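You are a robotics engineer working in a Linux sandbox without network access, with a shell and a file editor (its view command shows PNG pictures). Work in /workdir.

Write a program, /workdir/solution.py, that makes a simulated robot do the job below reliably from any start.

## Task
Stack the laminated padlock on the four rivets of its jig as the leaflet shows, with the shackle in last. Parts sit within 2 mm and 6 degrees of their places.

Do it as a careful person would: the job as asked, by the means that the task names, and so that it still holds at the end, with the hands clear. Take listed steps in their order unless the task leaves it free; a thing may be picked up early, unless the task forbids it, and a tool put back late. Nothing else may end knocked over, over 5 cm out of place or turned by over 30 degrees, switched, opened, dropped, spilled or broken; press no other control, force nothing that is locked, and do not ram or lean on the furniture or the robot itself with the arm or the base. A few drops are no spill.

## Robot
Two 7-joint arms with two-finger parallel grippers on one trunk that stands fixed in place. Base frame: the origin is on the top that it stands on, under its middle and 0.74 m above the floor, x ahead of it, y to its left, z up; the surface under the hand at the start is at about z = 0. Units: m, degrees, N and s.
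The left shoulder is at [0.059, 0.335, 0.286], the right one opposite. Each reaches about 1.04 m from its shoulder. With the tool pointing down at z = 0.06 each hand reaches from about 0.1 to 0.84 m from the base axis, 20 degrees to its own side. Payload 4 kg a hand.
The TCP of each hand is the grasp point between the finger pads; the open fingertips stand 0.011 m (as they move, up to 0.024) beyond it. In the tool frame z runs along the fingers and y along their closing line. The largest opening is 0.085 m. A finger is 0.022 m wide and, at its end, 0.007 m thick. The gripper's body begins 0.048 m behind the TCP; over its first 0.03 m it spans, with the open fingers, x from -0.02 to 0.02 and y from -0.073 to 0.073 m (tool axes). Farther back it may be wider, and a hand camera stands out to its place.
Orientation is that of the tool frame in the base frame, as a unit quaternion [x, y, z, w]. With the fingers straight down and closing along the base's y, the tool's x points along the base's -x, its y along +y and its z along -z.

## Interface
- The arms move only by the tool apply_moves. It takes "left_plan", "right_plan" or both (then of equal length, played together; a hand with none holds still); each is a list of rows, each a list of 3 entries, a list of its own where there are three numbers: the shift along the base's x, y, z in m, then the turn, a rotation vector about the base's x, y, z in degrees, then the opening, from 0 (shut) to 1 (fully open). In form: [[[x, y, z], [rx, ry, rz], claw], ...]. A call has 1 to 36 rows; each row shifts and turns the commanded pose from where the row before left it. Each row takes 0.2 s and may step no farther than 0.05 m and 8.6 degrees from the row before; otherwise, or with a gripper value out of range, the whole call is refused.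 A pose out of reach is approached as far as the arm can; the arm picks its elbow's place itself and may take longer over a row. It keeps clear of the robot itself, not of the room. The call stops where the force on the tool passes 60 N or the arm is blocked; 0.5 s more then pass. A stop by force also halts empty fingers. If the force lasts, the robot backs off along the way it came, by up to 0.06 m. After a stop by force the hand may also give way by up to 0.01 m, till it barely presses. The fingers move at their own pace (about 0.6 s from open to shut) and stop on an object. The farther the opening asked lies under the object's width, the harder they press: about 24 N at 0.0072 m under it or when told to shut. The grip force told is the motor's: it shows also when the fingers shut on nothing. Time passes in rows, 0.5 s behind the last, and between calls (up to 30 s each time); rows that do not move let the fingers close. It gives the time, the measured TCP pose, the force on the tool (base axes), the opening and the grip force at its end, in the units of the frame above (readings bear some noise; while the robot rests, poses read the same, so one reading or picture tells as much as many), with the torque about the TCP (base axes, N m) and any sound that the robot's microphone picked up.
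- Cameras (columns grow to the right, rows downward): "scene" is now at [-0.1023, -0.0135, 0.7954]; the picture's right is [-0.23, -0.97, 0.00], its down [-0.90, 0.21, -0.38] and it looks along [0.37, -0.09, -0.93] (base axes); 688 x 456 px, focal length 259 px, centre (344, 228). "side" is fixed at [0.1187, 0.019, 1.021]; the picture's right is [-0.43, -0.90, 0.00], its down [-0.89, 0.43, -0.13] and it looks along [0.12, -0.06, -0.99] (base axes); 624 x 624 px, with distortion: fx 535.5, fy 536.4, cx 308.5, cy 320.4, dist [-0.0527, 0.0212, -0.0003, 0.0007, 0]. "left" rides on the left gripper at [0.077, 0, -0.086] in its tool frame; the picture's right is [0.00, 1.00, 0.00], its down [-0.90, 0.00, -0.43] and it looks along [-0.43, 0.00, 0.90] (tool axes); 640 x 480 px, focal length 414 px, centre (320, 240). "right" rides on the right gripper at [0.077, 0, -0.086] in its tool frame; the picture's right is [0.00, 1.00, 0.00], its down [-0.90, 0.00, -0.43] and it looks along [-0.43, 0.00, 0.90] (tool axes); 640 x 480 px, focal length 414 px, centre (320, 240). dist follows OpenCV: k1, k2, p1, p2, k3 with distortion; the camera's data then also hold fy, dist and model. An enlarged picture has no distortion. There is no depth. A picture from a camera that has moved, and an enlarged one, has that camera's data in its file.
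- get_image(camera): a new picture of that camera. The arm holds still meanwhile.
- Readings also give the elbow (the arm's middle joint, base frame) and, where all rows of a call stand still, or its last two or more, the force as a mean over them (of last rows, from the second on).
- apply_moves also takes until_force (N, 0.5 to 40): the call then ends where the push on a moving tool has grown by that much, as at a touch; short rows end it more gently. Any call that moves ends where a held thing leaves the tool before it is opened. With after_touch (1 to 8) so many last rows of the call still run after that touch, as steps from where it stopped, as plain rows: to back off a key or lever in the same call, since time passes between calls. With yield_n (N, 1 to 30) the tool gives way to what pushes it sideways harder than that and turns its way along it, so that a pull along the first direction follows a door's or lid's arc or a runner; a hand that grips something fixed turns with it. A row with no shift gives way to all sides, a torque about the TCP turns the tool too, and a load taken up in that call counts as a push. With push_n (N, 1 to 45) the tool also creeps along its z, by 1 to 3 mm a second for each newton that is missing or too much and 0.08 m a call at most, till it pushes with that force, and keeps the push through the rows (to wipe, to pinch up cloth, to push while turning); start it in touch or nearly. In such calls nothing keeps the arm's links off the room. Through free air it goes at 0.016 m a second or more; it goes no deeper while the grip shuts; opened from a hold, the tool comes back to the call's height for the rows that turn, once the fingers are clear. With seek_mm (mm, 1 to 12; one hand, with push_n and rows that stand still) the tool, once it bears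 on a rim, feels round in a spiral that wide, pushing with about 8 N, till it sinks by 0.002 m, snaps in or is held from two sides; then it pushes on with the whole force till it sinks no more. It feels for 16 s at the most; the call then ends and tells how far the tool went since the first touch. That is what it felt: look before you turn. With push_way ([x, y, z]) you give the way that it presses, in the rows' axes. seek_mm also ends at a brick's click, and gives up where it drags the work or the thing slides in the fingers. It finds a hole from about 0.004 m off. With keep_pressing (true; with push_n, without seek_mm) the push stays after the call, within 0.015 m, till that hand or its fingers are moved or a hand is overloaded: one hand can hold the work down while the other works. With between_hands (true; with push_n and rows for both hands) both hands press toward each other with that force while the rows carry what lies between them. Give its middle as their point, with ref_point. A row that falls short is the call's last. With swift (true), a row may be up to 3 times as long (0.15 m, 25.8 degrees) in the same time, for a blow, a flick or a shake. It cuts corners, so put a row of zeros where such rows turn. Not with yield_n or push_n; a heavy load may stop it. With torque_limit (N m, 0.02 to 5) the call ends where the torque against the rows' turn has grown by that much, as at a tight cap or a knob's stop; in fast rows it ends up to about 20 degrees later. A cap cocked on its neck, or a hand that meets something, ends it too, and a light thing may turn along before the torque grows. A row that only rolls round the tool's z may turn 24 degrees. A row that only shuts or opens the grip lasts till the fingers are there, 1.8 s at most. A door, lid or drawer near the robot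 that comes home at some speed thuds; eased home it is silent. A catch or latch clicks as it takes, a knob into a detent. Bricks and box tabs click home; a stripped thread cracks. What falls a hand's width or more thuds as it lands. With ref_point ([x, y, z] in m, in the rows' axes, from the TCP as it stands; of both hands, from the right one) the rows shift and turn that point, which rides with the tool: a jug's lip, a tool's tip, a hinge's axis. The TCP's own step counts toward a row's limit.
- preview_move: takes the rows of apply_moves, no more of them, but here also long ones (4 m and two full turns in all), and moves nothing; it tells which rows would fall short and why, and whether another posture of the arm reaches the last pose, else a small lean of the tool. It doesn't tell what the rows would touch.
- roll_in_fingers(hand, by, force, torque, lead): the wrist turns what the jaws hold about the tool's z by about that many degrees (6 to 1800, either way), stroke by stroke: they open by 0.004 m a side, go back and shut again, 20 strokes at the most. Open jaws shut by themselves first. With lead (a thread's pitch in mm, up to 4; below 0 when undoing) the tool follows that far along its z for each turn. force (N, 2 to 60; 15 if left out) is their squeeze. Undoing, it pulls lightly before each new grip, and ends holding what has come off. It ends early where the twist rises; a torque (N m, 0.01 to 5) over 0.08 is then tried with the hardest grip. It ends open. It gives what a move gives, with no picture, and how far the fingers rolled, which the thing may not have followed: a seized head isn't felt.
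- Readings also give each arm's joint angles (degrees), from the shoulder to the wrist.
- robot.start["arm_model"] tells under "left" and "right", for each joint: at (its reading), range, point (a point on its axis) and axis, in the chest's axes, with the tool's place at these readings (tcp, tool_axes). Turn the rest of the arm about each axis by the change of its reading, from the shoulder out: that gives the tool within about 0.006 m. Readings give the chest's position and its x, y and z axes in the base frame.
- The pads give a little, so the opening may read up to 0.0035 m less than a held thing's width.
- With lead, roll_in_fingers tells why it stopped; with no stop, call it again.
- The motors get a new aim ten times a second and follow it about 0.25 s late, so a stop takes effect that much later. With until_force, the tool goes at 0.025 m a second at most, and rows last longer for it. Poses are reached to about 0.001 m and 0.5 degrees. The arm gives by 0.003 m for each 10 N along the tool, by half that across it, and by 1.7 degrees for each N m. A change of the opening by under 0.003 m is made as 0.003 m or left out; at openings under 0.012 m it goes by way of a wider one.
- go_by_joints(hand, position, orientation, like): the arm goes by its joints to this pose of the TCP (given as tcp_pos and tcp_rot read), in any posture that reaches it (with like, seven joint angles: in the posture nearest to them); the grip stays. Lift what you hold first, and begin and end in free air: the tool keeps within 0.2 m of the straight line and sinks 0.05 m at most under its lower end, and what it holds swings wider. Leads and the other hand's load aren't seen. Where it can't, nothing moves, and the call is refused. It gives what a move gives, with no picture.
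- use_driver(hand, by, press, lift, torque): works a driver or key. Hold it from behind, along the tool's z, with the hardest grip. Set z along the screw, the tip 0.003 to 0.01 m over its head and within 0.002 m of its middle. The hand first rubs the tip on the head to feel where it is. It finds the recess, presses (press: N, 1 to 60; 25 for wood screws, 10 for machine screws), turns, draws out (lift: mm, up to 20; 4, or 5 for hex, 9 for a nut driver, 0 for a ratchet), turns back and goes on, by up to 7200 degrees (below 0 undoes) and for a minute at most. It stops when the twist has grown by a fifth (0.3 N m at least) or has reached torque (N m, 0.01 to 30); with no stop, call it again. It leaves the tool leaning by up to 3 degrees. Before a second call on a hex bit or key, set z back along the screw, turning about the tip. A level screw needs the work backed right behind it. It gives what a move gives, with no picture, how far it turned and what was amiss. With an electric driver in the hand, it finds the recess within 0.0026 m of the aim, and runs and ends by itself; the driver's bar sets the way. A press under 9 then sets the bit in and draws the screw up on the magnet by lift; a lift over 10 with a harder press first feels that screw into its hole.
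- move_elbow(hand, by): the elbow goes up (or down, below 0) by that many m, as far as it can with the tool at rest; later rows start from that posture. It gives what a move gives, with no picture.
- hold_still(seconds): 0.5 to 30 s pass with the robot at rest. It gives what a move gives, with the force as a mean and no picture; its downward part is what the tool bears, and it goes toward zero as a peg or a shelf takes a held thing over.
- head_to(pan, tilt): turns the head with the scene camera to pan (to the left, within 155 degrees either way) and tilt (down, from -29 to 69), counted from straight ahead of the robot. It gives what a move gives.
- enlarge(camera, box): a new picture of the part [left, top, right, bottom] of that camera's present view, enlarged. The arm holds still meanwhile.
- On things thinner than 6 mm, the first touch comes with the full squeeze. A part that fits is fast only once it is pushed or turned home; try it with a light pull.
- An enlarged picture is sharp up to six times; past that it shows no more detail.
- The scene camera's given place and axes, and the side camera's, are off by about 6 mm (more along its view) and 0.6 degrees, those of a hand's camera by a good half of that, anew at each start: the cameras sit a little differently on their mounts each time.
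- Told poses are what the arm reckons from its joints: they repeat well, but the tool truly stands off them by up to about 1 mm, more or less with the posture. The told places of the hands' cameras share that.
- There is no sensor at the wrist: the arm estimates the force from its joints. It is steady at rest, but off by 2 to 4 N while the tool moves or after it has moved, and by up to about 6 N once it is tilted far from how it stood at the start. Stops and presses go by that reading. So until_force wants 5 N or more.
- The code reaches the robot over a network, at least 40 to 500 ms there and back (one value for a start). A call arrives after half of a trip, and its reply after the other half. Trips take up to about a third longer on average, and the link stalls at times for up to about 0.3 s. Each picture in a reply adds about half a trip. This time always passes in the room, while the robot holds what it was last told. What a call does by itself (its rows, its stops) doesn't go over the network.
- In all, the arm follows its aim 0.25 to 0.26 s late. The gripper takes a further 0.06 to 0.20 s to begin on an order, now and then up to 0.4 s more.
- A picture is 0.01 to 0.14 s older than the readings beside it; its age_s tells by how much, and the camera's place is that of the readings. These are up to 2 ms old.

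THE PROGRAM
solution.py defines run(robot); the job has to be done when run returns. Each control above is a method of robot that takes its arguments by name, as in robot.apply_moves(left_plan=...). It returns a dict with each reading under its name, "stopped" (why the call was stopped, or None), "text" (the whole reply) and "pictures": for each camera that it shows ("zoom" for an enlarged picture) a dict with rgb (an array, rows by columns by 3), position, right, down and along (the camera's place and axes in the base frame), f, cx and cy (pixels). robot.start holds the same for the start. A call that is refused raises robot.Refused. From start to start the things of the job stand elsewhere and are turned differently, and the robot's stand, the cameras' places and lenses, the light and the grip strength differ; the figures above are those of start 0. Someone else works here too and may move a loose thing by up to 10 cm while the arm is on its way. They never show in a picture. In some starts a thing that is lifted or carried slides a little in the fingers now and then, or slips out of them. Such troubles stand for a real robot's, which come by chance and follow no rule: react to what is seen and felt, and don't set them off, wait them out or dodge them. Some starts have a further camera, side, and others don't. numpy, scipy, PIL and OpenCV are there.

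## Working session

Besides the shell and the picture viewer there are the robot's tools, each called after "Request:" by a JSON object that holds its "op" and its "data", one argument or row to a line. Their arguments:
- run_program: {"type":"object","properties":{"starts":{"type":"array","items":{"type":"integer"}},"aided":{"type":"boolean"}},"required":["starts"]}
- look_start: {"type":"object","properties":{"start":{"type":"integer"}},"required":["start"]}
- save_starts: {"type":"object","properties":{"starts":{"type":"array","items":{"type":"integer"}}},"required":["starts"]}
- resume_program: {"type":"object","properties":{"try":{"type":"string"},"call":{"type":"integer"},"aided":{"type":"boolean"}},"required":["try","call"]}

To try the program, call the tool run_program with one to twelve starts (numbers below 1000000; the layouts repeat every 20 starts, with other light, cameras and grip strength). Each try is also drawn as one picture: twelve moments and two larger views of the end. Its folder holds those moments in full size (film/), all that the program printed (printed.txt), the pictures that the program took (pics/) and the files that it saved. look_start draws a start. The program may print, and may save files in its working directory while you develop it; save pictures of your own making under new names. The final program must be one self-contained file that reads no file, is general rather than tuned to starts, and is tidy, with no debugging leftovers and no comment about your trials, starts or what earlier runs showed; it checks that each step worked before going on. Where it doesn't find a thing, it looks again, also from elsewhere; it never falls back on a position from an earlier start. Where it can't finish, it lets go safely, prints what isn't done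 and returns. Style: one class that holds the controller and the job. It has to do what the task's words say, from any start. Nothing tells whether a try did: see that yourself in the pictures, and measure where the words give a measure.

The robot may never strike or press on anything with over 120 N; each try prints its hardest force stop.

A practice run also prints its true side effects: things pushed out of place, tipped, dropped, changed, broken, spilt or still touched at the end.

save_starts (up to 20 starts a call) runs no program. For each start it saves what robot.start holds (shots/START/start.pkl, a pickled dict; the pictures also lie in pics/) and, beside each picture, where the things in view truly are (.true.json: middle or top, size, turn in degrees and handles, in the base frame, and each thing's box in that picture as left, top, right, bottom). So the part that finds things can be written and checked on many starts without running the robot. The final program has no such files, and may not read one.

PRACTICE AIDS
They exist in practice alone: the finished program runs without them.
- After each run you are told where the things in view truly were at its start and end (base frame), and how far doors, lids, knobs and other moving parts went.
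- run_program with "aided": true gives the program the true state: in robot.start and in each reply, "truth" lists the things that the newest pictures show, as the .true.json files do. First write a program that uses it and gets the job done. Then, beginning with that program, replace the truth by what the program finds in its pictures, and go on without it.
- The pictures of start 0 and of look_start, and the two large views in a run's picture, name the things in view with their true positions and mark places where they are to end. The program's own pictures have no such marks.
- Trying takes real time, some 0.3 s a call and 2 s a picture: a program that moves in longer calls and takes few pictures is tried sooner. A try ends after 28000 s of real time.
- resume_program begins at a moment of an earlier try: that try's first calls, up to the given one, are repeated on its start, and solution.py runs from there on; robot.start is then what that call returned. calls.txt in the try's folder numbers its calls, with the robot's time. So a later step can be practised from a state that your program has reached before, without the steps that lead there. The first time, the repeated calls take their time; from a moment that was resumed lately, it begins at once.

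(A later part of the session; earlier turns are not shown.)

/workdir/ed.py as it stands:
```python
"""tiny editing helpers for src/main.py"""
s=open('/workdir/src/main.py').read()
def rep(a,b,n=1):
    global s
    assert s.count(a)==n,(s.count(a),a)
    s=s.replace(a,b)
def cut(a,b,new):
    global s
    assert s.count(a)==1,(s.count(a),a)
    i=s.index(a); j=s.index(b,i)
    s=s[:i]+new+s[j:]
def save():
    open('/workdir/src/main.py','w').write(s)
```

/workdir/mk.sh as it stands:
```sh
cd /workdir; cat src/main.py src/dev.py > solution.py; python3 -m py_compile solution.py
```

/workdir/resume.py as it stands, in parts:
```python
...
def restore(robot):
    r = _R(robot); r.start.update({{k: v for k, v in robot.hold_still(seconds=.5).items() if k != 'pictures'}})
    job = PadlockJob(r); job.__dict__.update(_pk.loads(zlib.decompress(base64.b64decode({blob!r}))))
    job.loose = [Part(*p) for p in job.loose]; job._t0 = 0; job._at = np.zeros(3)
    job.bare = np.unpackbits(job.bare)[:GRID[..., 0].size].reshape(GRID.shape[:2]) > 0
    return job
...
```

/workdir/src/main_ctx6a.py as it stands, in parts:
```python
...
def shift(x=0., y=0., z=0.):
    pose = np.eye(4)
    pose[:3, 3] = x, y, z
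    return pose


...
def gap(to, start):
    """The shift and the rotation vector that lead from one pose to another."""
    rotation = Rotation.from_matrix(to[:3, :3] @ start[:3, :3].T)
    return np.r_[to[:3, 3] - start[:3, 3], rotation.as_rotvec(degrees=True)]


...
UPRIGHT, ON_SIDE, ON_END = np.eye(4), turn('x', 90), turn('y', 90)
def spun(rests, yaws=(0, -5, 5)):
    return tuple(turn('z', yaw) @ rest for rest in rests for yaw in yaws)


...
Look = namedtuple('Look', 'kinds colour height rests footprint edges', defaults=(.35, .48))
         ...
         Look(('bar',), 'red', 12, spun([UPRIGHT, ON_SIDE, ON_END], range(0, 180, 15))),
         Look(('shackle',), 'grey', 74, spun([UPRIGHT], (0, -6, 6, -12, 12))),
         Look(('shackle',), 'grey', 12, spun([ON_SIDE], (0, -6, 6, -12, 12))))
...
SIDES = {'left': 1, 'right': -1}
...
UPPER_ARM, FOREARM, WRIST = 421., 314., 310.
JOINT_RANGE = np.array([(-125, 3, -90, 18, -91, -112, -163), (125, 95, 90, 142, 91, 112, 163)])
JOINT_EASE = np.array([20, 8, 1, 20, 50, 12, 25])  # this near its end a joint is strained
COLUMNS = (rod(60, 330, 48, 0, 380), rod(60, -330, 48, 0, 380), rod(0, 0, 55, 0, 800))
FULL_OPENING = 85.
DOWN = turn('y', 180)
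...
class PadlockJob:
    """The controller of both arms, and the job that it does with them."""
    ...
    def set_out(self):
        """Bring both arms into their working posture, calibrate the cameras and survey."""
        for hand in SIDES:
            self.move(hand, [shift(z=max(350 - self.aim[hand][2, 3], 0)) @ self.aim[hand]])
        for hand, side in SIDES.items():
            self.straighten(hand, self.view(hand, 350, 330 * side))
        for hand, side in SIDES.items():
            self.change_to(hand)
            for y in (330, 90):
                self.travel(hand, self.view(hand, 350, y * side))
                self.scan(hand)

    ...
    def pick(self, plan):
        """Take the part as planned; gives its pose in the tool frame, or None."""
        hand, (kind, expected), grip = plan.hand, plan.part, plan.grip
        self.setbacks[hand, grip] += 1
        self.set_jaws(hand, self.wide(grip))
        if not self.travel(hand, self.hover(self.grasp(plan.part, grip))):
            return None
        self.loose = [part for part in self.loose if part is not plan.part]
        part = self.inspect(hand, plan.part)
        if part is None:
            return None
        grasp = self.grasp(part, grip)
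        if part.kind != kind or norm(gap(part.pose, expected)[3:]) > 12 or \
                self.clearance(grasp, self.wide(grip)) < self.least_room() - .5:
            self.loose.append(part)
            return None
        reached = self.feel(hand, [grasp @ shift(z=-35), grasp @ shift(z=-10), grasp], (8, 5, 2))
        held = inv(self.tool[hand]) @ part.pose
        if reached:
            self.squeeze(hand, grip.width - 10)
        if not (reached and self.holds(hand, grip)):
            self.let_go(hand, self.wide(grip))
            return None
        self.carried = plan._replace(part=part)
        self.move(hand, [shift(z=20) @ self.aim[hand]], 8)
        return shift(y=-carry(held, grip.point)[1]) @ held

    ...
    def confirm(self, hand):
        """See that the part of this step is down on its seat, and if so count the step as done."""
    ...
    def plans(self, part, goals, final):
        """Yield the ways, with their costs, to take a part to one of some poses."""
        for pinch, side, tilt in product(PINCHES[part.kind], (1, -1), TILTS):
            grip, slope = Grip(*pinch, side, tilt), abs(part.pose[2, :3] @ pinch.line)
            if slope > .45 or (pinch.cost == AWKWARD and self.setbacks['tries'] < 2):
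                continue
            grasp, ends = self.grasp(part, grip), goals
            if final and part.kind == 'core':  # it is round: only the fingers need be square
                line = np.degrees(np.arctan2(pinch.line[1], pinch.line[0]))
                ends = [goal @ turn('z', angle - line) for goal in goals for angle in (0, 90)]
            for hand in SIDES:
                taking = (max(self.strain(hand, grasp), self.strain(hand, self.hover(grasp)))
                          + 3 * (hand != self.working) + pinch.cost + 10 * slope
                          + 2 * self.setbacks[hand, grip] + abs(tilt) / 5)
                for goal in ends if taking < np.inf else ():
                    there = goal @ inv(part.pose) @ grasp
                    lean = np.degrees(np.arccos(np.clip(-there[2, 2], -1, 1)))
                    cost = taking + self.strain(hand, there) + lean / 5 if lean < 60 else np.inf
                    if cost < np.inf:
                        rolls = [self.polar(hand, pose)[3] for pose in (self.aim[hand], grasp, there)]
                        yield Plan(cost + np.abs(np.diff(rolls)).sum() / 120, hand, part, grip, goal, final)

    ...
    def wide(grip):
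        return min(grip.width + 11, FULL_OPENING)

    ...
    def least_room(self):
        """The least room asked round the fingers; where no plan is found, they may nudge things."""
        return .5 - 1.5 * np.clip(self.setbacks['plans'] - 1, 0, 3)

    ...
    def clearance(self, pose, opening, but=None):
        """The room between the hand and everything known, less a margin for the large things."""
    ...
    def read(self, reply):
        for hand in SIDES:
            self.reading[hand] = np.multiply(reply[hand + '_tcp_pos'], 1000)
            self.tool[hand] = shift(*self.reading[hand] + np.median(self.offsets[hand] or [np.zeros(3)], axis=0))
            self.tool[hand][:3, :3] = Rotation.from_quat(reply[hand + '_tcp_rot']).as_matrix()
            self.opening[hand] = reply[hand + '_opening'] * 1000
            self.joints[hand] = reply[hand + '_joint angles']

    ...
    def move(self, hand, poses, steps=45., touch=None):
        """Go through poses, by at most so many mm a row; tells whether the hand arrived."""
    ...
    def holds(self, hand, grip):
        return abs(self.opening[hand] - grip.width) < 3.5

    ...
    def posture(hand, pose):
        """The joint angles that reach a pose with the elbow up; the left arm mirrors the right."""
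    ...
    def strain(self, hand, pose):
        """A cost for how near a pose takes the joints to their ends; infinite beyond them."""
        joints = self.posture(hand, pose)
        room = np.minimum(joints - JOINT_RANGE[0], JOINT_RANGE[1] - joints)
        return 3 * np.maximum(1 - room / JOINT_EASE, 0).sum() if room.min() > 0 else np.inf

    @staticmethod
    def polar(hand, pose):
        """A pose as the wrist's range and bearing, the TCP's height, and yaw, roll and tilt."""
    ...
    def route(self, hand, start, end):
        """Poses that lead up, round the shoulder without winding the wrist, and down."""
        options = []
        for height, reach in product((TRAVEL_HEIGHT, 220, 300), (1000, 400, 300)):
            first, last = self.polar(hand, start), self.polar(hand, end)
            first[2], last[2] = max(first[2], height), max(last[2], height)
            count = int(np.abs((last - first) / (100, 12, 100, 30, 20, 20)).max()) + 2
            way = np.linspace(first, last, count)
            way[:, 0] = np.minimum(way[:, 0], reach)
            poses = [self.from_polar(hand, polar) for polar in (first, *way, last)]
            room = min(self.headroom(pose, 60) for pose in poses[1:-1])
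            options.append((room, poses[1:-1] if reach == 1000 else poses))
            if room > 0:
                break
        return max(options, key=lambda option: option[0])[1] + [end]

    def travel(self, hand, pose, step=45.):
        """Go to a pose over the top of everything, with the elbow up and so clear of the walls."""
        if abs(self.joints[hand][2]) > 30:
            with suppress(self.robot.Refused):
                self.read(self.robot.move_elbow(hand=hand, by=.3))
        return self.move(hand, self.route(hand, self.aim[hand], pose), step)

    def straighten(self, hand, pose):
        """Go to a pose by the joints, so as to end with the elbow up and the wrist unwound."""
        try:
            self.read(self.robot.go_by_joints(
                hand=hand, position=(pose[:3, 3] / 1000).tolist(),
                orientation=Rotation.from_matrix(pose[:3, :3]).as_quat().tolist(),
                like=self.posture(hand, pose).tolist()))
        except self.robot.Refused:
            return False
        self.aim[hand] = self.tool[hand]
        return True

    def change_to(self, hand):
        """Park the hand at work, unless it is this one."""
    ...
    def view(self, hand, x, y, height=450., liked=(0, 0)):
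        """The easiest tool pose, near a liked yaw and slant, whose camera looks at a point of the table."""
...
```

```bash
cd /workdir && cat > /tmp/e.py <<'EOF'
from ed import *
rep("JOINT_RANGE = np.array([(-125, 3, -90, 18, -91, -112, -163), (125, 95, 90, 142, 91, 112, 163)])",
    "JOINT_RANGE = np.array([(-125, 3, -90, 18, -91, 12, -163), (125, 95, 90, 142, 91, 112, 163)])  # as used here")
rep("""JOINT_EASE = np.array([20, 8, 1, 20, 50, 12, 25])  # this near its end a joint is strained
""", """JOINT_EASE = np.array([20, 8, 1, 20, 50, 12, 25])  # this near its end a joint is strained
ELBOW_ROOM = 240.  # how far outside its shoulder an elbow may go
""")
rep("""        room = np.minimum(joints - JOINT_RANGE[0], JOINT_RANGE[1] - joints)
        return 3 * np.maximum(1 - room / JOINT_EASE, 0).sum() if room.min() > 0 else np.inf
""", """        room = np.minimum(joints - JOINT_RANGE[0], JOINT_RANGE[1] - joints)
        if room.min() < 0 or -UPPER_ARM * np.sin(np.radians(joints[:2])).prod() > ELBOW_ROOM:
            return np.inf
        return 3 * np.maximum(1 - room / JOINT_EASE, 0).sum()
""")
rep("""            way[:, 0] = np.minimum(way[:, 0], reach)
""", """            way[:, 0] = np.minimum(way[:, 0], reach)
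            way[1:-1, 4:] = np.clip(way[1:-1, 4:], -25, 25)
""")
cut("""        for hand in SIDES:
            self.move(hand, [shift(z=max(350""", """        for hand, side in SIDES.items():
            self.change_to(hand)""", """        for hand in SIDES:
            self.rise(hand)
        for hand in SIDES:
            self.unwind(hand)
""")
rep("""        if abs(self.joints[hand][2]) > 30:
""", """        if self.joints[hand][5] < 0 and not self.carried:
            self.rise(hand)
            self.unwind(hand)
        if abs(self.joints[hand][2]) > 30:
""")
rep("""    def straighten(self, hand, pose):
""", """    def rise(self, hand):
        self.move(hand, [shift(z=max(350 - self.aim[hand][2, 3], 0)) @ self.aim[hand]])

    def unwind(self, hand):
        \"\"\"Bring an arm that is high over the table into its working posture.\"\"\"
        places = [(x, y * SIDES[hand]) for x, y in ((350, 330), (420, 260), (300, 400))]
        if not any(self.straighten(hand, self.view(hand, *place)) for place in places):
            print(f'The {hand} arm keeps the posture that it has.')

    def straighten(self, hand, pose):
""")
rep("""                          + 3 * (hand != self.working) + pinch.cost + 10 * slope
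                          + 2 * self.setbacks[hand, grip] + abs(tilt) / 5)
""", """                          + 3 * (hand != self.working) + pinch.cost + 30 * slope + abs(tilt) / 5
                          + 2 * self.setbacks[hand, grip] + 4 * self.setbacks[pinch.point, pinch.line])
""")
rep("""        if part.kind != kind or norm(gap(part.pose, expected)[3:]) > 12 or \\
                self.clearance(grasp, self.wide(grip)) < self.least_room() - .5:
""", """        steeper = abs(part.pose[2, :3] @ grip.line) - abs(expected[2, :3] @ grip.line)
        if (part.kind != kind or norm(gap(part.pose, expected)[3:]) > 12 or steeper > .1
                or self.clearance(grasp, self.wide(grip)) < self.least_room() - .5):
""")
rep("""        if not (reached and self.holds(hand, grip)):
            self.let_go""", """        if not (reached and self.holds(hand, grip)):
            self.setbacks[grip.point, grip.line] += 1
            self.let_go""")
rep("""Look(('shackle',), 'grey', 74, spun([UPRIGHT], (0, -6, 6, -12, 12))),""",
    """Look(('shackle',), 'grey', 74, spun([UPRIGHT], (0, -6, 6, -12, 12)), edges=.56),""")
save()
EOF
PYTHONPATH=/workdir python3 /tmp/e.py && sh mk.sh && timeout 550 python3 plan_test.py 2>&1 | cut -c1-260
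```

```text
/workdir/plan_test.py:34: UserWarning: Gimbal lock detected. Setting third angle to zero since it is not possible to uniquely determine all angles.
  chain(kind,step,job.resting(Part(kind,turn('z',rng.uniform(0,360))@rest),np.array(spot),0))
[array([ 241., -208.]), array([184., -91.]), array([ 359.5, -515.5]), array([ 419.5, -209.5])]
core | [ 306. -248.    8.   64.    0.   90.] | r((0, 0, 23), (np.float64(1.0), np.float64(0.0), np.float64(0.0)), 16, 4, 0, -1, 32) c27 lean58 [318. 312.   0.  90.   0.   0.] 0s | r((0, 0, 23), (np.float64(2.220446049250313e-16), np.float64(1.0), np.float64(0.
core | [ 213. -141.    8. -131.    0.   90.] | r((0, 0, 23), (np.float64(1.0), np.float64(0.0), np.float64(0.0)), 16, 4, 0, -1, 32) c28 lean58 [318. 312.   0.  90.   0.   0.] 0s | r((0, 0, 23), (np.float64(2.220446049250313e-16), np.float64(1.0), np.float64(0.
core | [403. -32.   8.  97.   0.  90.] | l((0, 0, 23), (np.float64(1.0), np.float64(0.0), np.float64(0.0)), 16, 4, 0, 1, 0) c29 lean0 [ 258. -206.    8.  -83.    0.   90.] 2s | l((0, 0, 23), (np.float64(1.0), np.float64(0.0), np.float64(0.0)), 16, 4, 0, 1, -53
core | [ 176. -464.    8.   15.    0.   90.] | l((0, 0, 23), (np.float64(1.0), np.float64(0.0), np.float64(0.0)), 16, 4, 0, -1, -20) c45 lean20 [168. -95.   8. 105.   0.  90.] 2s | l((0, 0, 23), (np.float64(1.0), np.float64(0.0), np.float64(0.0)), 16, 4, 0, -1
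core | [ 478. -433.    8.    6.    0.   90.] | r((0, 0, 23), (np.float64(1.0), np.float64(0.0), np.float64(0.0)), 16, 4, 0, 1, 10) c33 lean10 [ 258. -206.    8.  -84.    0.   90.] 2s | l((0, 0, 23), (np.float64(1.0), np.float64(0.0), np.float64(0.0)), 16, 4, 0
bar | [ 206. -128.    5.  -67.    0.   90.] | l((0, 0, 8.5), (1, 0, 0), 27, 3.5, 3, 1, -58) c30 lean32 [318. 312.   0. -45.   0.   0.] 0s | r((0, 0, 8.5), (0, 1, 0), 11, 3.5, 0, 1, 0) c2 lean0 FINAL 0s
bar | [423. -25.   6. -31.   0.  90.] | l((0, 0, 8.5), (1, 0, 0), 27, 3.5, 3, 1, -20) c52 lean20 [ 247. -207.    6.  -76.    0.   90.] 2s | l((0, 0, 8.5), (1, 0, 0), 27, 3.5, 3, 1, -58) c36 lean32 [318. 312.   0. -90.   0.   0.] 0s | r((0, 0, 8.5), (0, 1, 0), 
bar | [ 184. -485.    6. -142.    0.   90.] | l((0, 0, 8.5), (1, 0, 0), 27, 3.5, 3, -1, 32) c36 lean58 [ 241. -208.    0.   90.    0.    0.] 0s | l((0, 0, 8.5), (0, 1, 0), 11, 3.5, 0, 1, 0) c3 lean0 FINAL 0s
bar | [ 486. -451.    5.  -97.    0.   90.] | r((0, 0, 8.5), (1, 0, 0), 27, 3.5, 3, 1, 10) c41 lean10 [189. -87.   5. -52.   0.  90.] 2s | l((0, 0, 8.5), (1, 0, 0), 27, 3.5, 3, 1, -58) c31 lean32 [318. 312.   0. -45.   0.   0.] 0s | r((0, 0, 8.5), (0, 1, 0), 1
bar | [ 206. -128.   13. -164.   90.    0.] | l((0, 0, 8.5), (0, 1, 0), 11, 3.5, 0, 1, -58) c24 lean32 [ 244. -212.    0.  180.    0.    0.] 0s | l((0, 0, 8.5), (0, 1, 0), 11, 3.5, 0, 1, 0) c4 lean0 FINAL 0s
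bar | [414. -28.  13. -23.  90.   0.] | r((0, 0, 8.5), (0, 1, 0), 11, 3.5, 0, 1, 10) c31 lean10 [ 190.  -89.   13. -158.   90.    0.] 2s | l((0, 0, 8.5), (0, 1, 0), 11, 3.5, 0, 1, -58) c24 lean32 [ 241. -208.    0.  180.    0.    0.] 0s | l((0, 0, 8.5), (0, 1,
bar | [ 178. -475.   13.  -66.   90.    0.] | l((0, 0, 8.5), (0, 1, 0), 11, 3.5, 0, -1, -20) c44 lean20 [ 189.  -89.   13. -156.   90.    0.] 2s | l((0, 0, 8.5), (0, 1, 0), 11, 3.5, 0, 1, -58) c24 lean32 [ 318.  312.    0. -135.    0.    0.] 0s | r((0, 0, 8.5)
bar | [ 474. -450.   13.    1.   90.    0.] | r((0, 0, 8.5), (0, 1, 0), 11, 3.5, 0, -1, 0) c33 lean0 [ 360. -521.   13.   91.   90.    0.] 2s | l((0, 0, 8.5), (0, 1, 0), 11, 3.5, 0, -1, 37) c28 lean53 [ 241. -208.    0.    0.    0.    0.] 0s | l((0, 0, 8.5), (
shackle | [ 228. -107.    5.  -51.    0.   90.] | l((0, 0, 40), (1, 0, 0), 47.6, 9, 0, 1, -53) c29 lean37 FINAL 0s
shackle | [412.   5.   5.  12.   0.  90.] | NONE 1s
shackle | [ 216. -485.    5.  -97.    0.   90.] | r((0, 0, 40), (1, 0, 0), 47.6, 9, 0, 1, 20) c40 lean20 [213. -69.   5. -52.   0.  90.] 1s | l((0, 0, 40), (1, 0, 0), 47.6, 9, 0, 1, -53) c28 lean37 FINAL 0s
shackle | [ 448. -434.    5.   63.    0.   90.] | r((0, 0, 40), (1, 0, 0), 47.6, 9, 0, -1, 10) c36 lean10 [ 150. -102.    5.  108.   -0.   90.] 1s | l((0, 0, 40), (1, 0, 0), 47.6, 9, 0, 1, -53) c29 lean37 FINAL 0s
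```

```bash
cd /workdir && cp src/main.py /tmp/new_main.py && cp src/main_ctx6a.py src/main.py && timeout 280 python3 plan_test.py 2>&1 | sed 's/np.float64//g; s/2.2204[0-9e-]*/0/g' | awk -F'|' '{printf "%s|%s| n=%d %s\n",$1,$2,NF-2,substr($NF,length($NF)-25)}'; cp /tmp/new_main.py src/main.py; echo; timeout 280 python3 plan_test.py 2>&1 | sed 's/np.float64//g; s/2.2204[0-9e-]*/0/g' | awk -F'|' '{printf "%s|%s| n=%d %s\n",$1,$2,NF-2,substr($NF,length($NF)-25)}'; cat rp.py
```

```text
/workdir/plan_test.py:34: UserWarning: Gimbal lock detected. Setting third angle to zero since it is not possible to uniquely determine all angles.|| n=-1 uely determine all angles.
  chain(kind,step,job.resting(Part(kind,turn('z',rng.uniform(0,360))@rest),np.array(spot),0))|| n=-1 )@rest),np.array(spot),0))
[array([ 241., -208.]), array([184., -91.]), array([ 359.5, -515.5]), array([ 419.5, -209.5])]|| n=-1 , array([ 419.5, -209.5])]
core | [ 306. -248.    8.   64.    0.   90.] | n=2 , -1, 0) c2 lean0 FINAL 0s
core | [ 213. -141.    8. -131.    0.   90.] | n=2 , -1, 0) c2 lean0 FINAL 0s
core | [403. -32.   8.  97.   0.  90.] | n=3 0, 1, 0) c2 lean0 FINAL 0s
core | [ 176. -464.    8.   15.    0.   90.] | n=3 , -1, 0) c2 lean0 FINAL 0s
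core | [ 478. -433.    8.    6.    0.   90.] | n=3 0, 1, 0) c3 lean0 FINAL 0s
bar | [ 206. -128.    5.  -67.    0.   90.] | n=2 0, 1, 0) c2 lean0 FINAL 0s
bar | [423. -25.   6. -31.   0.  90.] | n=3 , -1, 0) c3 lean0 FINAL 0s
bar | [ 184. -485.    6. -142.    0.   90.] | n=2 , -1, 0) c4 lean0 FINAL 0s
bar | [ 486. -451.    5.  -97.    0.   90.] | n=3 , -1, 0) c4 lean0 FINAL 0s
bar | [ 206. -128.   13. -164.   90.    0.] | n=2 0, 1, 0) c4 lean0 FINAL 0s
bar | [414. -28.  13. -23.  90.   0.] | n=3 0, 1, 0) c4 lean0 FINAL 0s
bar | [ 178. -475.   13.  -66.   90.    0.] | n=3 , -1, 0) c2 lean0 FINAL 0s
bar | [ 474. -450.   13.    1.   90.    0.] | n=3 0, 1, 0) c3 lean0 FINAL 0s
shackle | [ 228. -107.    5.  -51.    0.   90.] | n=1 , -53) c29 lean37 FINAL 0s
shackle | [412.   5.   5.  12.   0.  90.] | n=1  NONE 1s
shackle | [ 216. -485.    5.  -97.    0.   90.] | n=2 , -58) c28 lean32 FINAL 0s
shackle | [ 448. -434.    5.   63.    0.   90.] | n=2 , -53) c25 lean37 FINAL 0s

/workdir/plan_test.py:34: UserWarning: Gimbal lock detected. Setting third angle to zero since it is not possible to uniquely determine all angles.|| n=-1 uely determine all angles.
  chain(kind,step,job.resting(Part(kind,turn('z',rng.uniform(0,360))@rest),np.array(spot),0))|| n=-1 )@rest),np.array(spot),0))
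[array([ 241., -208.]), array([184., -91.]), array([ 359.5, -515.5]), array([ 419.5, -209.5])]|| n=-1 , array([ 419.5, -209.5])]
core | [ 306. -248.    8.   64.    0.   90.] | n=2 , -1, 0) c2 lean0 FINAL 0s
core | [ 213. -141.    8. -131.    0.   90.] | n=2 , -1, 0) c2 lean0 FINAL 0s
core | [403. -32.   8.  97.   0.  90.] | n=3 0, 1, 0) c2 lean0 FINAL 0s
core | [ 176. -464.    8.   15.    0.   90.] | n=3 0, 1, 0) c3 lean0 FINAL 0s
core | [ 478. -433.    8.    6.    0.   90.] | n=3 0, 1, 0) c2 lean0 FINAL 0s
bar | [ 206. -128.    5.  -67.    0.   90.] | n=2 0, 1, 0) c2 lean0 FINAL 0s
bar | [423. -25.   6. -31.   0.  90.] | n=3 0, 1, 0) c2 lean0 FINAL 0s
bar | [ 184. -485.    6. -142.    0.   90.] | n=2 0, 1, 0) c3 lean0 FINAL 0s
bar | [ 486. -451.    5.  -97.    0.   90.] | n=3 0, 1, 0) c2 lean0 FINAL 0s
bar | [ 206. -128.   13. -164.   90.    0.] | n=2 0, 1, 0) c4 lean0 FINAL 0s
bar | [414. -28.  13. -23.  90.   0.] | n=3 0, 1, 0) c4 lean0 FINAL 0s
bar | [ 178. -475.   13.  -66.   90.    0.] | n=3 0, 1, 0) c2 lean0 FINAL 0s
bar | [ 474. -450.   13.    1.   90.    0.] | n=3 , -1, 0) c4 lean0 FINAL 0s
shackle | [ 228. -107.    5.  -51.    0.   90.] | n=1 , -53) c29 lean37 FINAL 0s
shackle | [412.   5.   5.  12.   0.  90.] | n=1  NONE 1s
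shackle | [ 216. -485.    5.  -97.    0.   90.] | n=2 , -53) c28 lean37 FINAL 0s
shackle | [ 448. -434.    5.   63.    0.   90.] | n=2 , -53) c29 lean37 FINAL 0s
"""offline replay helpers"""
import sys,pickle,cv2,numpy as np,importlib
sys.path.insert(0,'/workdir/src')
import main as M
from main import *
np.set_printoptions(precision=2,suppress=True,linewidth=200)
def ps(T): return np.r_[T[:3,3],Rotation.from_matrix(T[:3,:3]).as_euler('ZYX',degrees=True)]
def load(run,n):
    d=pickle.load(open(f'{run}/p{n:03d}.pkl','rb'))
    rgb=cv2.imread(f'{run}/p{n:03d}.png')[:,:,::-1].copy()
    job=PadlockJob.__new__(PadlockJob); job.__dict__.update(d['state'])
    job.loose=[Part(*p) for p in job.loose]; job.paper=np.empty((0,2)); job.carried=None; job.__dict__.setdefault("block",None)
    job.bare=np.zeros(GRID.shape[:2],bool)
    return job,Picture(rgb,d['pose'],d['focal'],d['centre'],{}),d
def unscreen(sc):
    out=[]
    for s,T in sc:
        out.append((tuple(Prism(*p[:8],tuple(Prism(*h) for h in p[8])) if len(p)==9 else Bow(*p) for p in s),T))
    return out
def draw(job,pic,shape,pose,screens=(),img=None,col=(0,255,0)):
    img=pic.rgb[:,:,::-1].copy() if img is None else img
    p,t=job.visible_edges(pic,shape,pose,screens)
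    for u in job.project(pic,carry(pose,p)):
        cv2.circle(img,tuple(int(round(v)) for v in u),1,col,-1)
    return img
def show(run,ns,out='/tmp/o.png',cols=3,w=520):
    ims=[]
    for n in ns:
        job,pic,d=load(run,n); img=pic.rgb[:,:,::-1].copy(); best={}
        for c in d['calls']:
            k='plate' if c['kind'] in PLATES else c['kind']
            if k not in best or c['result'][1]>best[k]['result'][1]: best[k]=c
        txt=f'p{n}'
        for i,c in enumerate(best.values()):
            if c['kind']=='pads': continue
            draw(job,pic._replace(pose=c['cam']),SHAPES[c['kind']],c['result'][0],unscreen(c['screens']),img,[(0,255,0),(255,0,255),(0,255,255)][i%3])
            txt+=f" {c['kind']} {c['result'][1]:.2f}"
        cv2.putText(img,txt,(5,22),0,.7,(255,255,255),4);cv2.putText(img,txt,(5,22),0,.7,(0,0,0),2)
        ims.append(cv2.resize(img,(w,w*3//4),interpolation=cv2.INTER_AREA))
    cols=min(cols,len(ims))
    while len(ims)%cols: ims.append(0*ims[0])
    cv2.imwrite(out,np.vstack([np.hstack(ims[i:i+cols]) for i in range(0,len(ims),cols)]))
if __name__=='__main__':
    show(sys.argv[1],[int(a) for a in sys.argv[2:]])
```

```bash
cd /workdir && cat exp.py; grep -n "p58\|p61\|ELBOW\|travel" runs/030_start213/trace.txt | sed -n 1,200p | tail -40 | cut -c1-200
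```

```text
def run(robot):
    job = restore(robot)
    print(job.confirm(job.working), job.done)
287:      travel right 429.7 twist -53.9 > -58.4 elbow [0.27, -0.24, 0.639] True t=435.1
293:      ELBOW right [32.8, 37.4, -47.9, 126.8, -130.9, -36.6, 133.1] [0.276, -0.2003, 0.6231] > [47.7, 30.5, -25.9, 127.2, -151.7, -27.7, 154.1] [0.2061, -0.178, 0.65] None clock: 445.0 | left_tcp_p
294:      travel right 443.1 twist -47.9 > -73.9 elbow [0.37, -0.2989, 0.5691] True t=447.3
300:      locate p58 plain 0.66/155 [286.9 -31.4   0.1  90.4   0.   -0. ] d0 [-0.1 -0.1  0.4 -0.  -0.  -0.4]
305:      ELBOW right [7.2, 48.3, -74.0, 115.0, -125.1, -61.9, 163.6] [0.3689, -0.3009, 0.57] > [12.2, 38.9, -60.4, 115.2, -135.7, -51.9, 174.1] [0.3161, -0.283, 0.6171] None clock: 460.8 | left_tcp_p
306:      travel right 459.3 twist -74.0 > -40.3 elbow [0.2471, -0.0028, 0.4729] True t=464.4
313:      ELBOW right [61.0, 67.5, -40.2, 50.3, -140.9, -72.6, 93.1] [0.254, 0.005, 0.4509] > [68.5, 63.1, -16.4, 50.7, -163.8, -67.7, 103.3] [0.202, 0.016, 0.4781] None clock: 474.4 | left_tcp_pos: [
314:      travel right 472.6 twist -40.2 > -29.2 elbow [0.2478, -0.222, 0.6471] True t=478.6
319:      locate p61 window plate 0.90/240 [286.5 -30.6  43.5  90.5   0.    0.2] d0 [ 0.   0.   0.1 -0.   0.2  0. ]
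324:      travel right 486.6 twist -29.4 > -100.1 elbow [0.162, -0.672, 0.5092] False t=492.8
325:      ELBOW right [-71.3, 58.8, -100.1, 126.0, -120.4, -79.0, 174.0] [0.162, -0.672, 0.5092] > [-71.8, 57.1, -98.7, 125.9, -121.2, -77.0, 175.4] [0.157, -0.666, 0.5189] None clock: 493.9 | left_tc
327:      travel right 492.8 twist -100.1 > -101.1 elbow [0.1678, -0.672, 0.5061] False t=496.3
329:      travel left 497.9 twist 6.2 > -23.6 elbow [0.229, 0.0038, 0.4911] True t=505.7
337:      travel left 513.6 twist -22.9 > -23.5 elbow [0.2269, 0.0069, 0.4971] False t=516.4
340:      travel left 518.3 twist -23.5 > -39.9 elbow [0.316, 0.082, 0.5098] True t=520.3
346:      ELBOW left [45.2, 58.4, -39.8, 41.9, 7.7, 83.3, 81.9] [0.316, 0.082, 0.5098] > [49.9, 55.4, -22.2, 42.4, -7.5, 83.3, 88.4] [0.2871, 0.0702, 0.5271] None clock: 525.1 | left_tcp_pos: [0.2989,
347:      travel left 523.5 twist -39.8 > -7.1 elbow [0.1951, -0.0071, 0.4978] True t=527.2
353:      travel left 535.2 twist -7.3 > 2.6 elbow [0.1729, 0.1479, 0.648] True t=538.8
368:      travel left 556.1 twist 1.5 > -19.1 elbow [0.218, 0.063, 0.5701] True t=560.0
374:      travel left 567.8 twist -18.7 > -19.6 elbow [0.233, 0.1701, 0.6349] True t=570.8
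384:      travel left 580.2 twist -20.3 > -19.3 elbow [0.223, 0.2699, 0.6691] True t=582.3
390:      travel left 590.3 twist -15.3 > -21.2 elbow [0.2358, 0.174, 0.6351] True t=593.3
399:      travel left 600.3 twist -21.7 > 12.5 elbow [0.143, 0.413, 0.69] True t=606.4
401:      ELBOW right [-70.5, 59.3, -101.1, 126.6, -120.3, -80.0, 173.4] [0.167, -0.6719, 0.5059] > [-71.1, 57.1, -99.4, 126.5, -121.1, -77.5, 175.0] [0.161, -0.6649, 0.5192] None clock: 609.2 | left_
402:      travel right 608.0 twist -101.1 > -56.7 elbow [0.2909, -0.0671, 0.519] True t=615.1
408:      ELBOW right [51.0, 60.7, -53.7, 82.2, -128.2, -63.5, 71.6] [0.295, -0.0519, 0.4959] > [69.8, 49.0, -14.0, 83.0, -166.0, -49.6, 97.5] [0.174, -0.0351, 0.5629] None clock: 625.7 | left_tcp_pos
409:      travel right 623.3 twist -53.7 > -28.5 elbow [0.2459, -0.218, 0.646] True t=629.2
419:      travel right 638.2 twist -29.0 > -32.1 elbow [0.2541, 0.0061, 0.448] True t=641.6
425:      ELBOW right [60.4, 70.2, -31.2, 38.4, -150.2, -76.2, 106.3] [0.261, 0.01, 0.431] > [66.5, 67.6, -7.4, 38.8, -173.2, -73.7, 114.6] [0.22, 0.024, 0.4468] None clock: 651.4 | left_tcp_pos: [0.2
426:      travel right 649.5 twist -31.2 > -33.8 elbow [0.2601, -0.2291, 0.642] True t=655.5
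436:      ELBOW right [28.3, 32.1, -33.9, 117.6, -150.8, -37.5, 99.1] [0.2571, -0.231, 0.644] > [32.0, 30.9, -28.6, 117.7, -155.3, -36.3, 103.6] [0.244, -0.222, 0.649] None clock: 665.1 | left_tcp_pos
437:      travel right 663.8 twist -33.9 > -39.5 elbow [0.175, -0.3652, 0.6889] True t=667.7
443:      ELBOW right [-6.1, 25.0, -32.5, 134.2, -150.2, -27.7, 130.1] [0.2331, -0.3551, 0.669] > [3.2, 22.7, -20.2, 134.5, -161.2, -25.3, 141.8] [0.2209, -0.3271, 0.6749] None clock: 677.4 | left_tcp
446:      travel right 675.9 twist -32.5 > -38.7 elbow [0.1601, -0.361, 0.694] False t=680.4
449:      ELBOW right [-13.4, 14.9, -38.7, 129.0, -165.3, -40.3, 145.2] [0.1601, -0.361, 0.694] > [-13.4, 14.9, -38.7, 129.0, -165.3, -40.3, 145.2] [0.1601, -0.361, 0.694] None clock: 683.2 | left_tcp
451:      travel right 682.2 twist -38.7 > -141.7 elbow [0.418, -0.5509, 0.2601] False t=687.0
457:      travel right 697.3 twist -1.8 > 24.1 elbow [0.156, -0.3989, 0.69] True t=701.6
459:      travel left 703.2 twist 12.5 > 1.8 elbow [0.201, 0.028, 0.5432] True t=710.2
466:      travel left 718.8 twist 1.8 > 0.9 elbow [0.1689, 0.1621, 0.6559] True t=721.9
476:      travel left 729.7 twist 0.7 > 8.5 elbow [0.1371, 0.416, 0.691] True t=736.3
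```

```bash
cd /workdir && cat > exp.py <<'EOF'
def run(robot):
    job = restore(robot)
    job.read(job.robot.start)
    job.set_out = lambda: print(job.confirm(job.working), job.done, job.joints)
    job.run()
EOF
python3 resume.py runs/030_start213 61 exp.py; grep -n "get_image\|enlarge" runs/030_start213/calls.txt | sed -n 60,62p | cut -c1-100
```

```text
251 486.9 s enlarge

247:247 478.8 s enlarge
251:251 486.9 s enlarge
258:258 505.9 s enlarge
```

Request:
{"op": "resume_program", "data": {
  "try": "runs/030_start213",
  "call": 251,
  "aided": true
}}

```text
start 213: the program crashed; ended at 490 s after 4 calls; force stops 0; side effects: pressed on wallx- with the arm or base; picture: runs/031_start213/film.png
truly, at the start (base frame, m): blue bumper middle [0.178, -0.205, 0.021], turned -89.0 degrees; silver body plate middle [0.187, 0.113, 0.019], turned -84.0 degrees; silver body plate middle [0.32, 0.221, 0.019], turned -84.0 degrees; silver body plate middle [0.167, 0.3, 0.019], turned -84.0 degrees; silver body plate middle [0.258, 0.12, 0.019], turned -84.0 degrees; silver body plate middle [0.249, 0.214, 0.019], turned -84.0 degrees; black window plate middle [0.33, 0.128, 0.019], turned -84.0 degrees; black window plate middle [0.239, 0.307, 0.019], turned -84.0 degrees; black window plate middle [0.25, -0.204, 0.019], turned -89.0 degrees; gold top plate middle [0.177, 0.206, 0.019], turned -84.0 degrees; gold top plate middle [0.311, 0.315, 0.019], turned -84.0 degrees; brass lock core middle [0.356, -0.103, 0.017], turned -93.0 degrees; red locking bar middle [0.271, -0.297, 0.015], turned 46.0 degrees; loose shackle middle [0.323, -0.239, 0.045], turned -89.0 degrees; laminated padlock leaflet middle [0.511, 0.004, 0.133],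 turned -95.0 degrees; plate board middle [0.249, 0.214, 0.009], turned -84.0 degrees
truly, at the end (base frame, m): blue bumper middle [0.287, -0.03, 0.02], turned -89.0 degrees; silver body plate middle [0.287, -0.03, 0.033], turned -89.0 degrees; silver body plate middle [0.286, -0.03, 0.029], turned -89.0 degrees; silver body plate middle [0.286, -0.03, 0.041], turned -89.0 degrees; silver body plate middle [0.286, -0.03, 0.025], turned -89.0 degrees; silver body plate middle [0.286, -0.03, 0.037], turned -89.0 degrees; black window plate middle [0.33, 0.128, 0.019], turned -84.0 degrees; black window plate middle [0.287, -0.03, 0.045], turned -89.0 degrees; black window plate middle [0.25, -0.204, 0.019], turned -89.0 degrees; gold top plate middle [0.177, 0.206, 0.019], turned -84.0 degrees; gold top plate middle [0.311, 0.315, 0.019], turned -84.0 degrees; brass lock core middle [0.286, -0.03, 0.033], turned 20.0 degrees; red locking bar middle [0.271, -0.297, 0.015], turned 46.0 degrees; loose shackle middle [0.323, -0.239, 0.045], turned -89.0 degrees; rivet jig middle [0.286, -0.03, 0.034], turned -89.0 degrees; laminated padlock leaflet middle [0.512, 0.004, 0.133], turned -95.0 degrees
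Traceback (most recent call last):
  File "solution.py", line 1516, in run
    job.run()
    ~~~~~~~^^
  File "solution.py", line 384, in run
    self.set_out()
    ~~~~~~~~~~~~^^
  File "solution.py", line 1515, in <lambda>
    job.set_out = lambda: print(job.confirm(job.working), job.done, job.joints)
                                ~~~~~~~~~~~^^^^^^^^^^^^^
  File "solution.py", line 1425, in g
    r = f(self, *a, **k); after(self, r, *a, **k); return r
  File "solution.py", line 516, in confirm
    there, down = judge(self.look(hand, carry(self.jig, cloud), 6), hand, kind, seat)
                        ~~~~~~~~~^^^^^^^^^^^^^^^^^^^^^^^^^^^^^^^^^
  File "solution.py", line 1425, in g
    r = f(self, *a, **k); after(self, r, *a, **k); return r
                          ~~~~~^^^^^^^^^^^^^^^^^^
  File "solution.py", line 1437, in _look
    _pk.dump(dict(pose=pic.pose, focal=pic.focal, centre=pic.centre, hand=hand, state=st, calls=[]), open(f'p{_n[0]:03d}.pkl', 'wb'))
    ~~~~~~~~^^^^^^^^^^^^^^^^^^^^^^^^^^^^^^^^^^^^^^^^^^^^^^^^^^^^^^^^^^^^^^^^^^^^^^^^^^^^^^^^^^^^^^^^^^^^^^^^^^^^^^^^^^^^^^^^^^^^^^^^^
AttributeError: Can't get local object 'run.<locals>.<lambda>'
```

```bash
cd /workdir && sed -n 1,322p runs/030_start213/trace.txt | grep -n "travel\|ELBOW\|SHORT\|plan \|LOST\|ADD" | sed 's/  */ /g' | cut -c1-230 | tail -75; ls runs/030_start213 | grep -v "^p[0-9]"
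```

```text
185: move right t=240.2 SHORT [ 48.7 -46.9 26.6 0. -0.3 -23.8] F [1.3, 0.2, 0.4] w 5.2 left the tool (injected) [33.9, 21.9, -11.3, 113.7, 6.1, 45.1, 17.9]
186:LOST core after 4.9s, moved [-21.8 26.7 101.7], to jig [ 48.8 -47.1 145.8]
187: travel right 236.7 twist -5.8 > -11.3 elbow [0.1919, -0.2481, 0.6767] False t=240.2
190: travel right 241.9 twist -11.3 > -42.0 elbow [0.2809, -0.358, 0.643] True t=245.4
195:ADD core 16 False t=245.4 cpu=16
196: ELBOW right [-5.4, 32.5, -42.0, 94.8, -2.0, 71.7, 117.1] [0.2809, -0.358, 0.643] > [8.4, 27.6, -19.7, 95.3, -12.9, 73.2, 128.4] [0.252, -0.3069, 0.6599] None clock: 252.2 | left_tcp_pos: [0.2569, 0.5853, 0.1446] | left_tcp_ro
197: travel right 245.4 twist -42.0 > 16.3 elbow [0.147, -0.408, 0.6899] True t=256.2
198: plan core [ 380.8 -178.6 8.5] left (0, 0, 17) [0 0 1] w34 t0 cost 36.7 final False yaw 0>135 ok True
199: travel left 257.9 twist 14.4 > -20.2 elbow [0.286, 0.112, 0.5658] True t=263.9
205: travel left 271.8 twist -18.3 > 10.5 elbow [0.231, 0.37, 0.668] True t=280.6
206: move left t=283.8 SHORT [ 0.5 -0.4 2.6 -0.2 -0.1 0.3] F [0.5, 1.3, 0.1] w 34.4 stopped in row 12 (left hand): the force on the tool changed by as much as was asked; the commanded pose now l 
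207: move left t=285.1 SHORT [ 0.2 0. 2.6 -0.1 0. -0.1] F [0.9, 0.4, -0.2] w 34.4 stopped in row 2 (left hand): the force on the tool changed by as much as was asked; the commanded pose now li 
209:ADD core 16 False t=288.2 cpu=20
210: travel left 288.2 twist 12.2 > 22.1 elbow [0.155, 0.402, 0.6891] True t=291.1
211: plan core [311.5 425. 7.9] right (0, 0, 23) [-1. -0. -0.] w16 t-53 cost 23.5 final False yaw -135>-135 ok False
212: plan core [311.5 425. 7.9] right (0, 0, 23) [-1. -0. -0.] w16 t-53 cost 23.5 final False yaw -135>-135 ok False
213: plan core [311.5 425. 7.9] right (0, 0, 23) [-1. -0. -0.] w16 t-53 cost 23.9 final False yaw -135>-90 ok False
214: plan core [311.5 425. 7.9] right (0, 0, 23) [-1. -0. -0.] w16 t-53 cost 23.9 final False yaw -135>-180 ok False
215: plan core [311.5 425. 7.9] right (0, 0, 23) [-1. -0. -0.] w16 t-53 cost 24.3 final False yaw -135>-45 ok False
216: plan core [311.5 425. 7.9] right (0, 0, 23) [-1. -0. -0.] w16 t-53 cost 24.3 final False yaw -135>-225 ok False
217: plan core [311.5 425. 7.9] right (0, 0, 23) [-1. -0. -0.] w16 t-53 cost 25.0 final False yaw -135>-0 ok False
218: plan core [311.5 425. 7.9] right (0, 0, 23) [-1. -0. -0.] w16 t-53 cost 25.2 final False yaw -135>-270 ok False
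219: plan core [311.5 425. 7.9] right (0, 0, 23) [-1. -0. -0.] w16 t-53 cost 25.4 final False yaw -135>-270 ok False
220: plan core [311.5 425. 7.9] right (0, 0, 23) [-1. -0. -0.] w16 t-58 cost 25.9 final False yaw -135>-135 ok False
221: plan core [311.5 425. 7.9] right (0, 0, 23) [-1. -0. -0.] w16 t-58 cost 26.1 final False yaw -135>-135 ok False
222: plan core [311.5 425. 7.9] right (0, 0, 23) [1. 0. 0.] w16 t32 cost 26.2 final False yaw 45>-135 ok False
223: plan core [311.5 425. 7.9] right (0, 0, 23) [-1. -0. -0.] w16 t-58 cost 26.3 final False yaw -135>-90 ok False
224: plan core [311.5 425. 7.9] right (0, 0, 23) [-1. -0. -0.] w16 t-58 cost 26.3 final False yaw -135>-180 ok False
225: plan core [311.5 425. 7.9] right (0, 0, 23) [-1. -0. -0.] w16 t-58 cost 26.6 final False yaw -135>-45 ok False
226: plan core [311.5 425. 7.9] right (0, 0, 23) [-1. -0. -0.] w16 t-58 cost 26.6 final False yaw -135>-225 ok False
227: plan core [311.5 425. 7.9] right (0, 0, 23) [-1. -0. -0.] w16 t-58 cost 27.0 final False yaw -135>-0 ok False
228: plan core [311.5 425. 7.9] right (0, 0, 23) [-1. -0. -0.] w16 t-53 cost 27.5 final False yaw -135>-225 ok False
229: plan core [311.5 425. 7.9] right (0, 0, 23) [-1. -0. -0.] w16 t-58 cost 27.6 final False yaw -135>-270 ok False
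230: plan core [311.5 425. 7.9] right (0, 0, 23) [-1. -0. -0.] w16 t-58 cost 28.1 final False yaw -135>-270 ok False
231: plan core [311.5 425. 7.9] right (0, 0, 23) [-1. -0. -0.] w16 t-58 cost 30.0 final False yaw -135>-225 ok False
232: plan core [311.5 425. 7.9] right (0, 0, 23) [1. 0. 0.] w16 t32 cost 30.2 final False yaw 45>-135 ok True
233: travel right 298.6 twist 16.3 > -20.2 elbow [0.1739, 0.0001, 0.521] True t=306.5
239: travel right 314.4 twist -20.8 > -28.5 elbow [-0.048, -0.6801, 0.4941] True t=325.2
240: move right t=327.7 SHORT [-0.9 -2.5 18.6 -0.9 0.3 0.1] F [1.0, 1.6, 0.4] w 16.0 stopped in row 5 (right hand): the arm was blocked; the commanded pose is now the measured one 
241: move right t=331.0 SHORT [-1.2 -2.4 15.4 -1.3 0.5 0.3] F [-0.9, 2.5, -1.0] w 16.0 stopped in row 5 (right hand): the arm was blocked (upper arm on something outside); the commanded pose is now 
243:ADD core 16 False t=333.9 cpu=21
244: plan core [ 286. -394. 0.] right (0, 0, 23) [1. 0. 0.] w16 t10 cost 7.0 final True yaw -135>-90 ok True
245: ELBOW right [-115.9, 59.0, -34.7, 134.7, -19.7, 34.7, 150.8] [-0.103, -0.65, 0.505] > [-102.1, 53.0, -15.5, 135.2, -39.3, 43.4, 174.5] [-0.015, -0.6559, 0.5399] None clock: 336.5 | left_tcp_pos: [0.2569, 0.5843, 0.1452] | lef
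246: travel right 333.9 twist -34.7 > -16.7 elbow [0.1762, -0.3699, 0.6879] True t=341.1
251: travel right 343.4 twist -16.7 > -56.8 elbow [0.056, -0.4649, 0.684] True t=346.3
255:ADD core 16 False t=346.3 cpu=22
256: ELBOW right [-88.1, 19.4, -56.8, 117.4, -6.3, 65.3, 124.2] [0.056, -0.4649, 0.684] > [-80.2, 16.2, -45.6, 117.6, -10.5, 66.2, 129.8] [0.072, -0.442, 0.6908] None clock: 351.8 | left_tcp_pos: [0.2569, 0.5844, 0.1453] | left_tc
257: travel right 346.3 twist -56.8 > -27.8 elbow [0.088, -0.4569, 0.686] True t=354.1
258: plan core [ 280.2 -404.3 7.9] left (0, 0, 23) [1. 0. 0.] w16 t20 cost 35.2 final False yaw 235>235 ok True
259: travel left 356.0 twist 22.0 > 32.1 elbow [0.1821, -0.0478, 0.4251] True t=364.3
265: ELBOW left [73.7, 75.1, 31.0, 27.8, -49.3, 73.2, -110.2] [0.1799, -0.0591, 0.3909] > [72.3, 74.6, 23.8, 27.7, -42.2, 71.8, -111.5] [0.189, -0.0549, 0.395] None clock: 373.7 | left_tcp_pos: [0.2705, -0.4163, 0.0472] | left_tcp
266: travel left 372.3 twist 31.0 > 32.7 elbow [0.3069, 0.363, 0.6251] True t=384.5
267: move left t=388.0 SHORT [ 0.2 -0.7 2.3 0.1 -0.1 0.1] F [1.0, 2.3, 0.0] w 16.0 stopped in row 12 (left hand): the force on the tool changed by as much as was asked; the commanded pose now l 
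270:ADD core 16 False t=392.4 cpu=25
271: ELBOW left [-6.7, 35.4, 33.4, 122.8, -31.2, 52.0, 8.7] [0.304, 0.3651, 0.6272] > [-10.5, 34.3, 27.9, 122.6, -28.1, 50.5, 5.0] [0.2941, 0.38, 0.632] None clock: 394.1 | left_tcp_pos: [0.3086, 0.4265, 0.0679] | left_tcp_rot: [0
272: travel left 392.4 twist 33.4 > 6.3 elbow [0.1331, 0.4181, 0.691] True t=399.4
273: plan core [309.4 426.8 7.9] right (0, 0, 23) [1. 0. 0.] w16 t-53 cost 22.1 final False yaw -125>-135 ok True
274: travel right 401.2 twist -27.8 > -25.8 elbow [0.2011, -0.0039, 0.511] True t=408.6
280: travel right 416.6 twist -22.7 > -54.4 elbow [0.391, -0.1491, 0.472] True t=421.6
281: move right t=425.2 SHORT [-0. 0.8 3. 0.3 0.2 -0.1] F [0.5, -1.2, 2.9] w 16.0 stopped in row 12 (right hand): the force on the tool changed by as much as was asked; the commanded pose now 
282: move right t=426.8 SHORT [-0.1 0.4 2.9 -0.1 -0.2 0.3] F [1.7, -0.4, 3.0] w 16.0 stopped in row 3 (right hand): the force on the tool changed by as much as was asked; the commanded pose now l 
284:ADD core 16 False t=429.7 cpu=26
285: plan core [185.5 -29.5 0. ] right (0, 0, 23) [0.9 0.5 0. ] w16 t0 cost 1.3 final True yaw -105>-90 ok True
286: ELBOW right [31.6, 65.1, -53.9, 83.6, -151.4, -86.2, 135.5] [0.387, -0.138, 0.468] > [47.1, 53.8, -20.2, 84.4, -174.8, -79.5, 158.1] [0.294, -0.0858, 0.536] None clock: 432.4 | left_tcp_pos: [0.2573, 0.5859, 0.145] | left_tcp
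287: travel right 429.7 twist -53.9 > -58.4 elbow [0.27, -0.24, 0.639] True t=435.1
293: ELBOW right [32.8, 37.4, -47.9, 126.8, -130.9, -36.6, 133.1] [0.276, -0.2003, 0.6231] > [47.7, 30.5, -25.9, 127.2, -151.7, -27.7, 154.1] [0.2061, -0.178, 0.65] None clock: 445.0 | left_tcp_pos: [0.2573, 0.5859, 0.145] | left_
294: travel right 443.1 twist -47.9 > -73.9 elbow [0.37, -0.2989, 0.5691] True t=447.3
298: move right t=453.4 SHORT [-0.3 0.4 2.8 0.1 -0.3 0. ] F [1.3, 0.5, 1.2] w 16.0 stopped in row 22 (right hand): the force on the tool changed by as much as was asked; the commanded pose now 
303:ADD core 16 True t=456.6 cpu=27
304: plan window plate [239.3 305.7 17. ] right (0, 0, 2) [-1 0 0] w64 t0 cost 0.8 final True yaw -174>-180 ok True
305: ELBOW right [7.2, 48.3, -74.0, 115.0, -125.1, -61.9, 163.6] [0.3689, -0.3009, 0.57] > [12.2, 38.9, -60.4, 115.2, -135.7, -51.9, 174.1] [0.3161, -0.283, 0.6171] None clock: 460.8 | left_tcp_pos: [0.2573, 0.5859, 0.145] | left_
306: travel right 459.3 twist -74.0 > -40.3 elbow [0.2471, -0.0028, 0.4729] True t=464.4
313: ELBOW right [61.0, 67.5, -40.2, 50.3, -140.9, -72.6, 93.1] [0.254, 0.005, 0.4509] > [68.5, 63.1, -16.4, 50.7, -163.8, -67.7, 103.3] [0.202, 0.016, 0.4781] None clock: 474.4 | left_tcp_pos: [0.2573, 0.5859, 0.145] | left_tcp_r
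314: travel right 472.6 twist -40.2 > -29.2 elbow [0.2478, -0.222, 0.6471] True t=478.6
322:ADD window plate 43 True t=486.6 cpu=28
calls.txt
film
film.png
pics
printed.txt
solution.py
trace.txt
```

```bash
cd /workdir && cat > exp.py <<'EOF'
def run(robot):
    job = restore(robot)
    job.read(job.robot.start)
    PadlockJob.set_out = lambda job: print(job.confirm(job.working), job.done, job.joints)
    job.run()
EOF
python3 resume.py runs/030_start213 61 exp.py
```

```text
251 486.9 s enlarge
```

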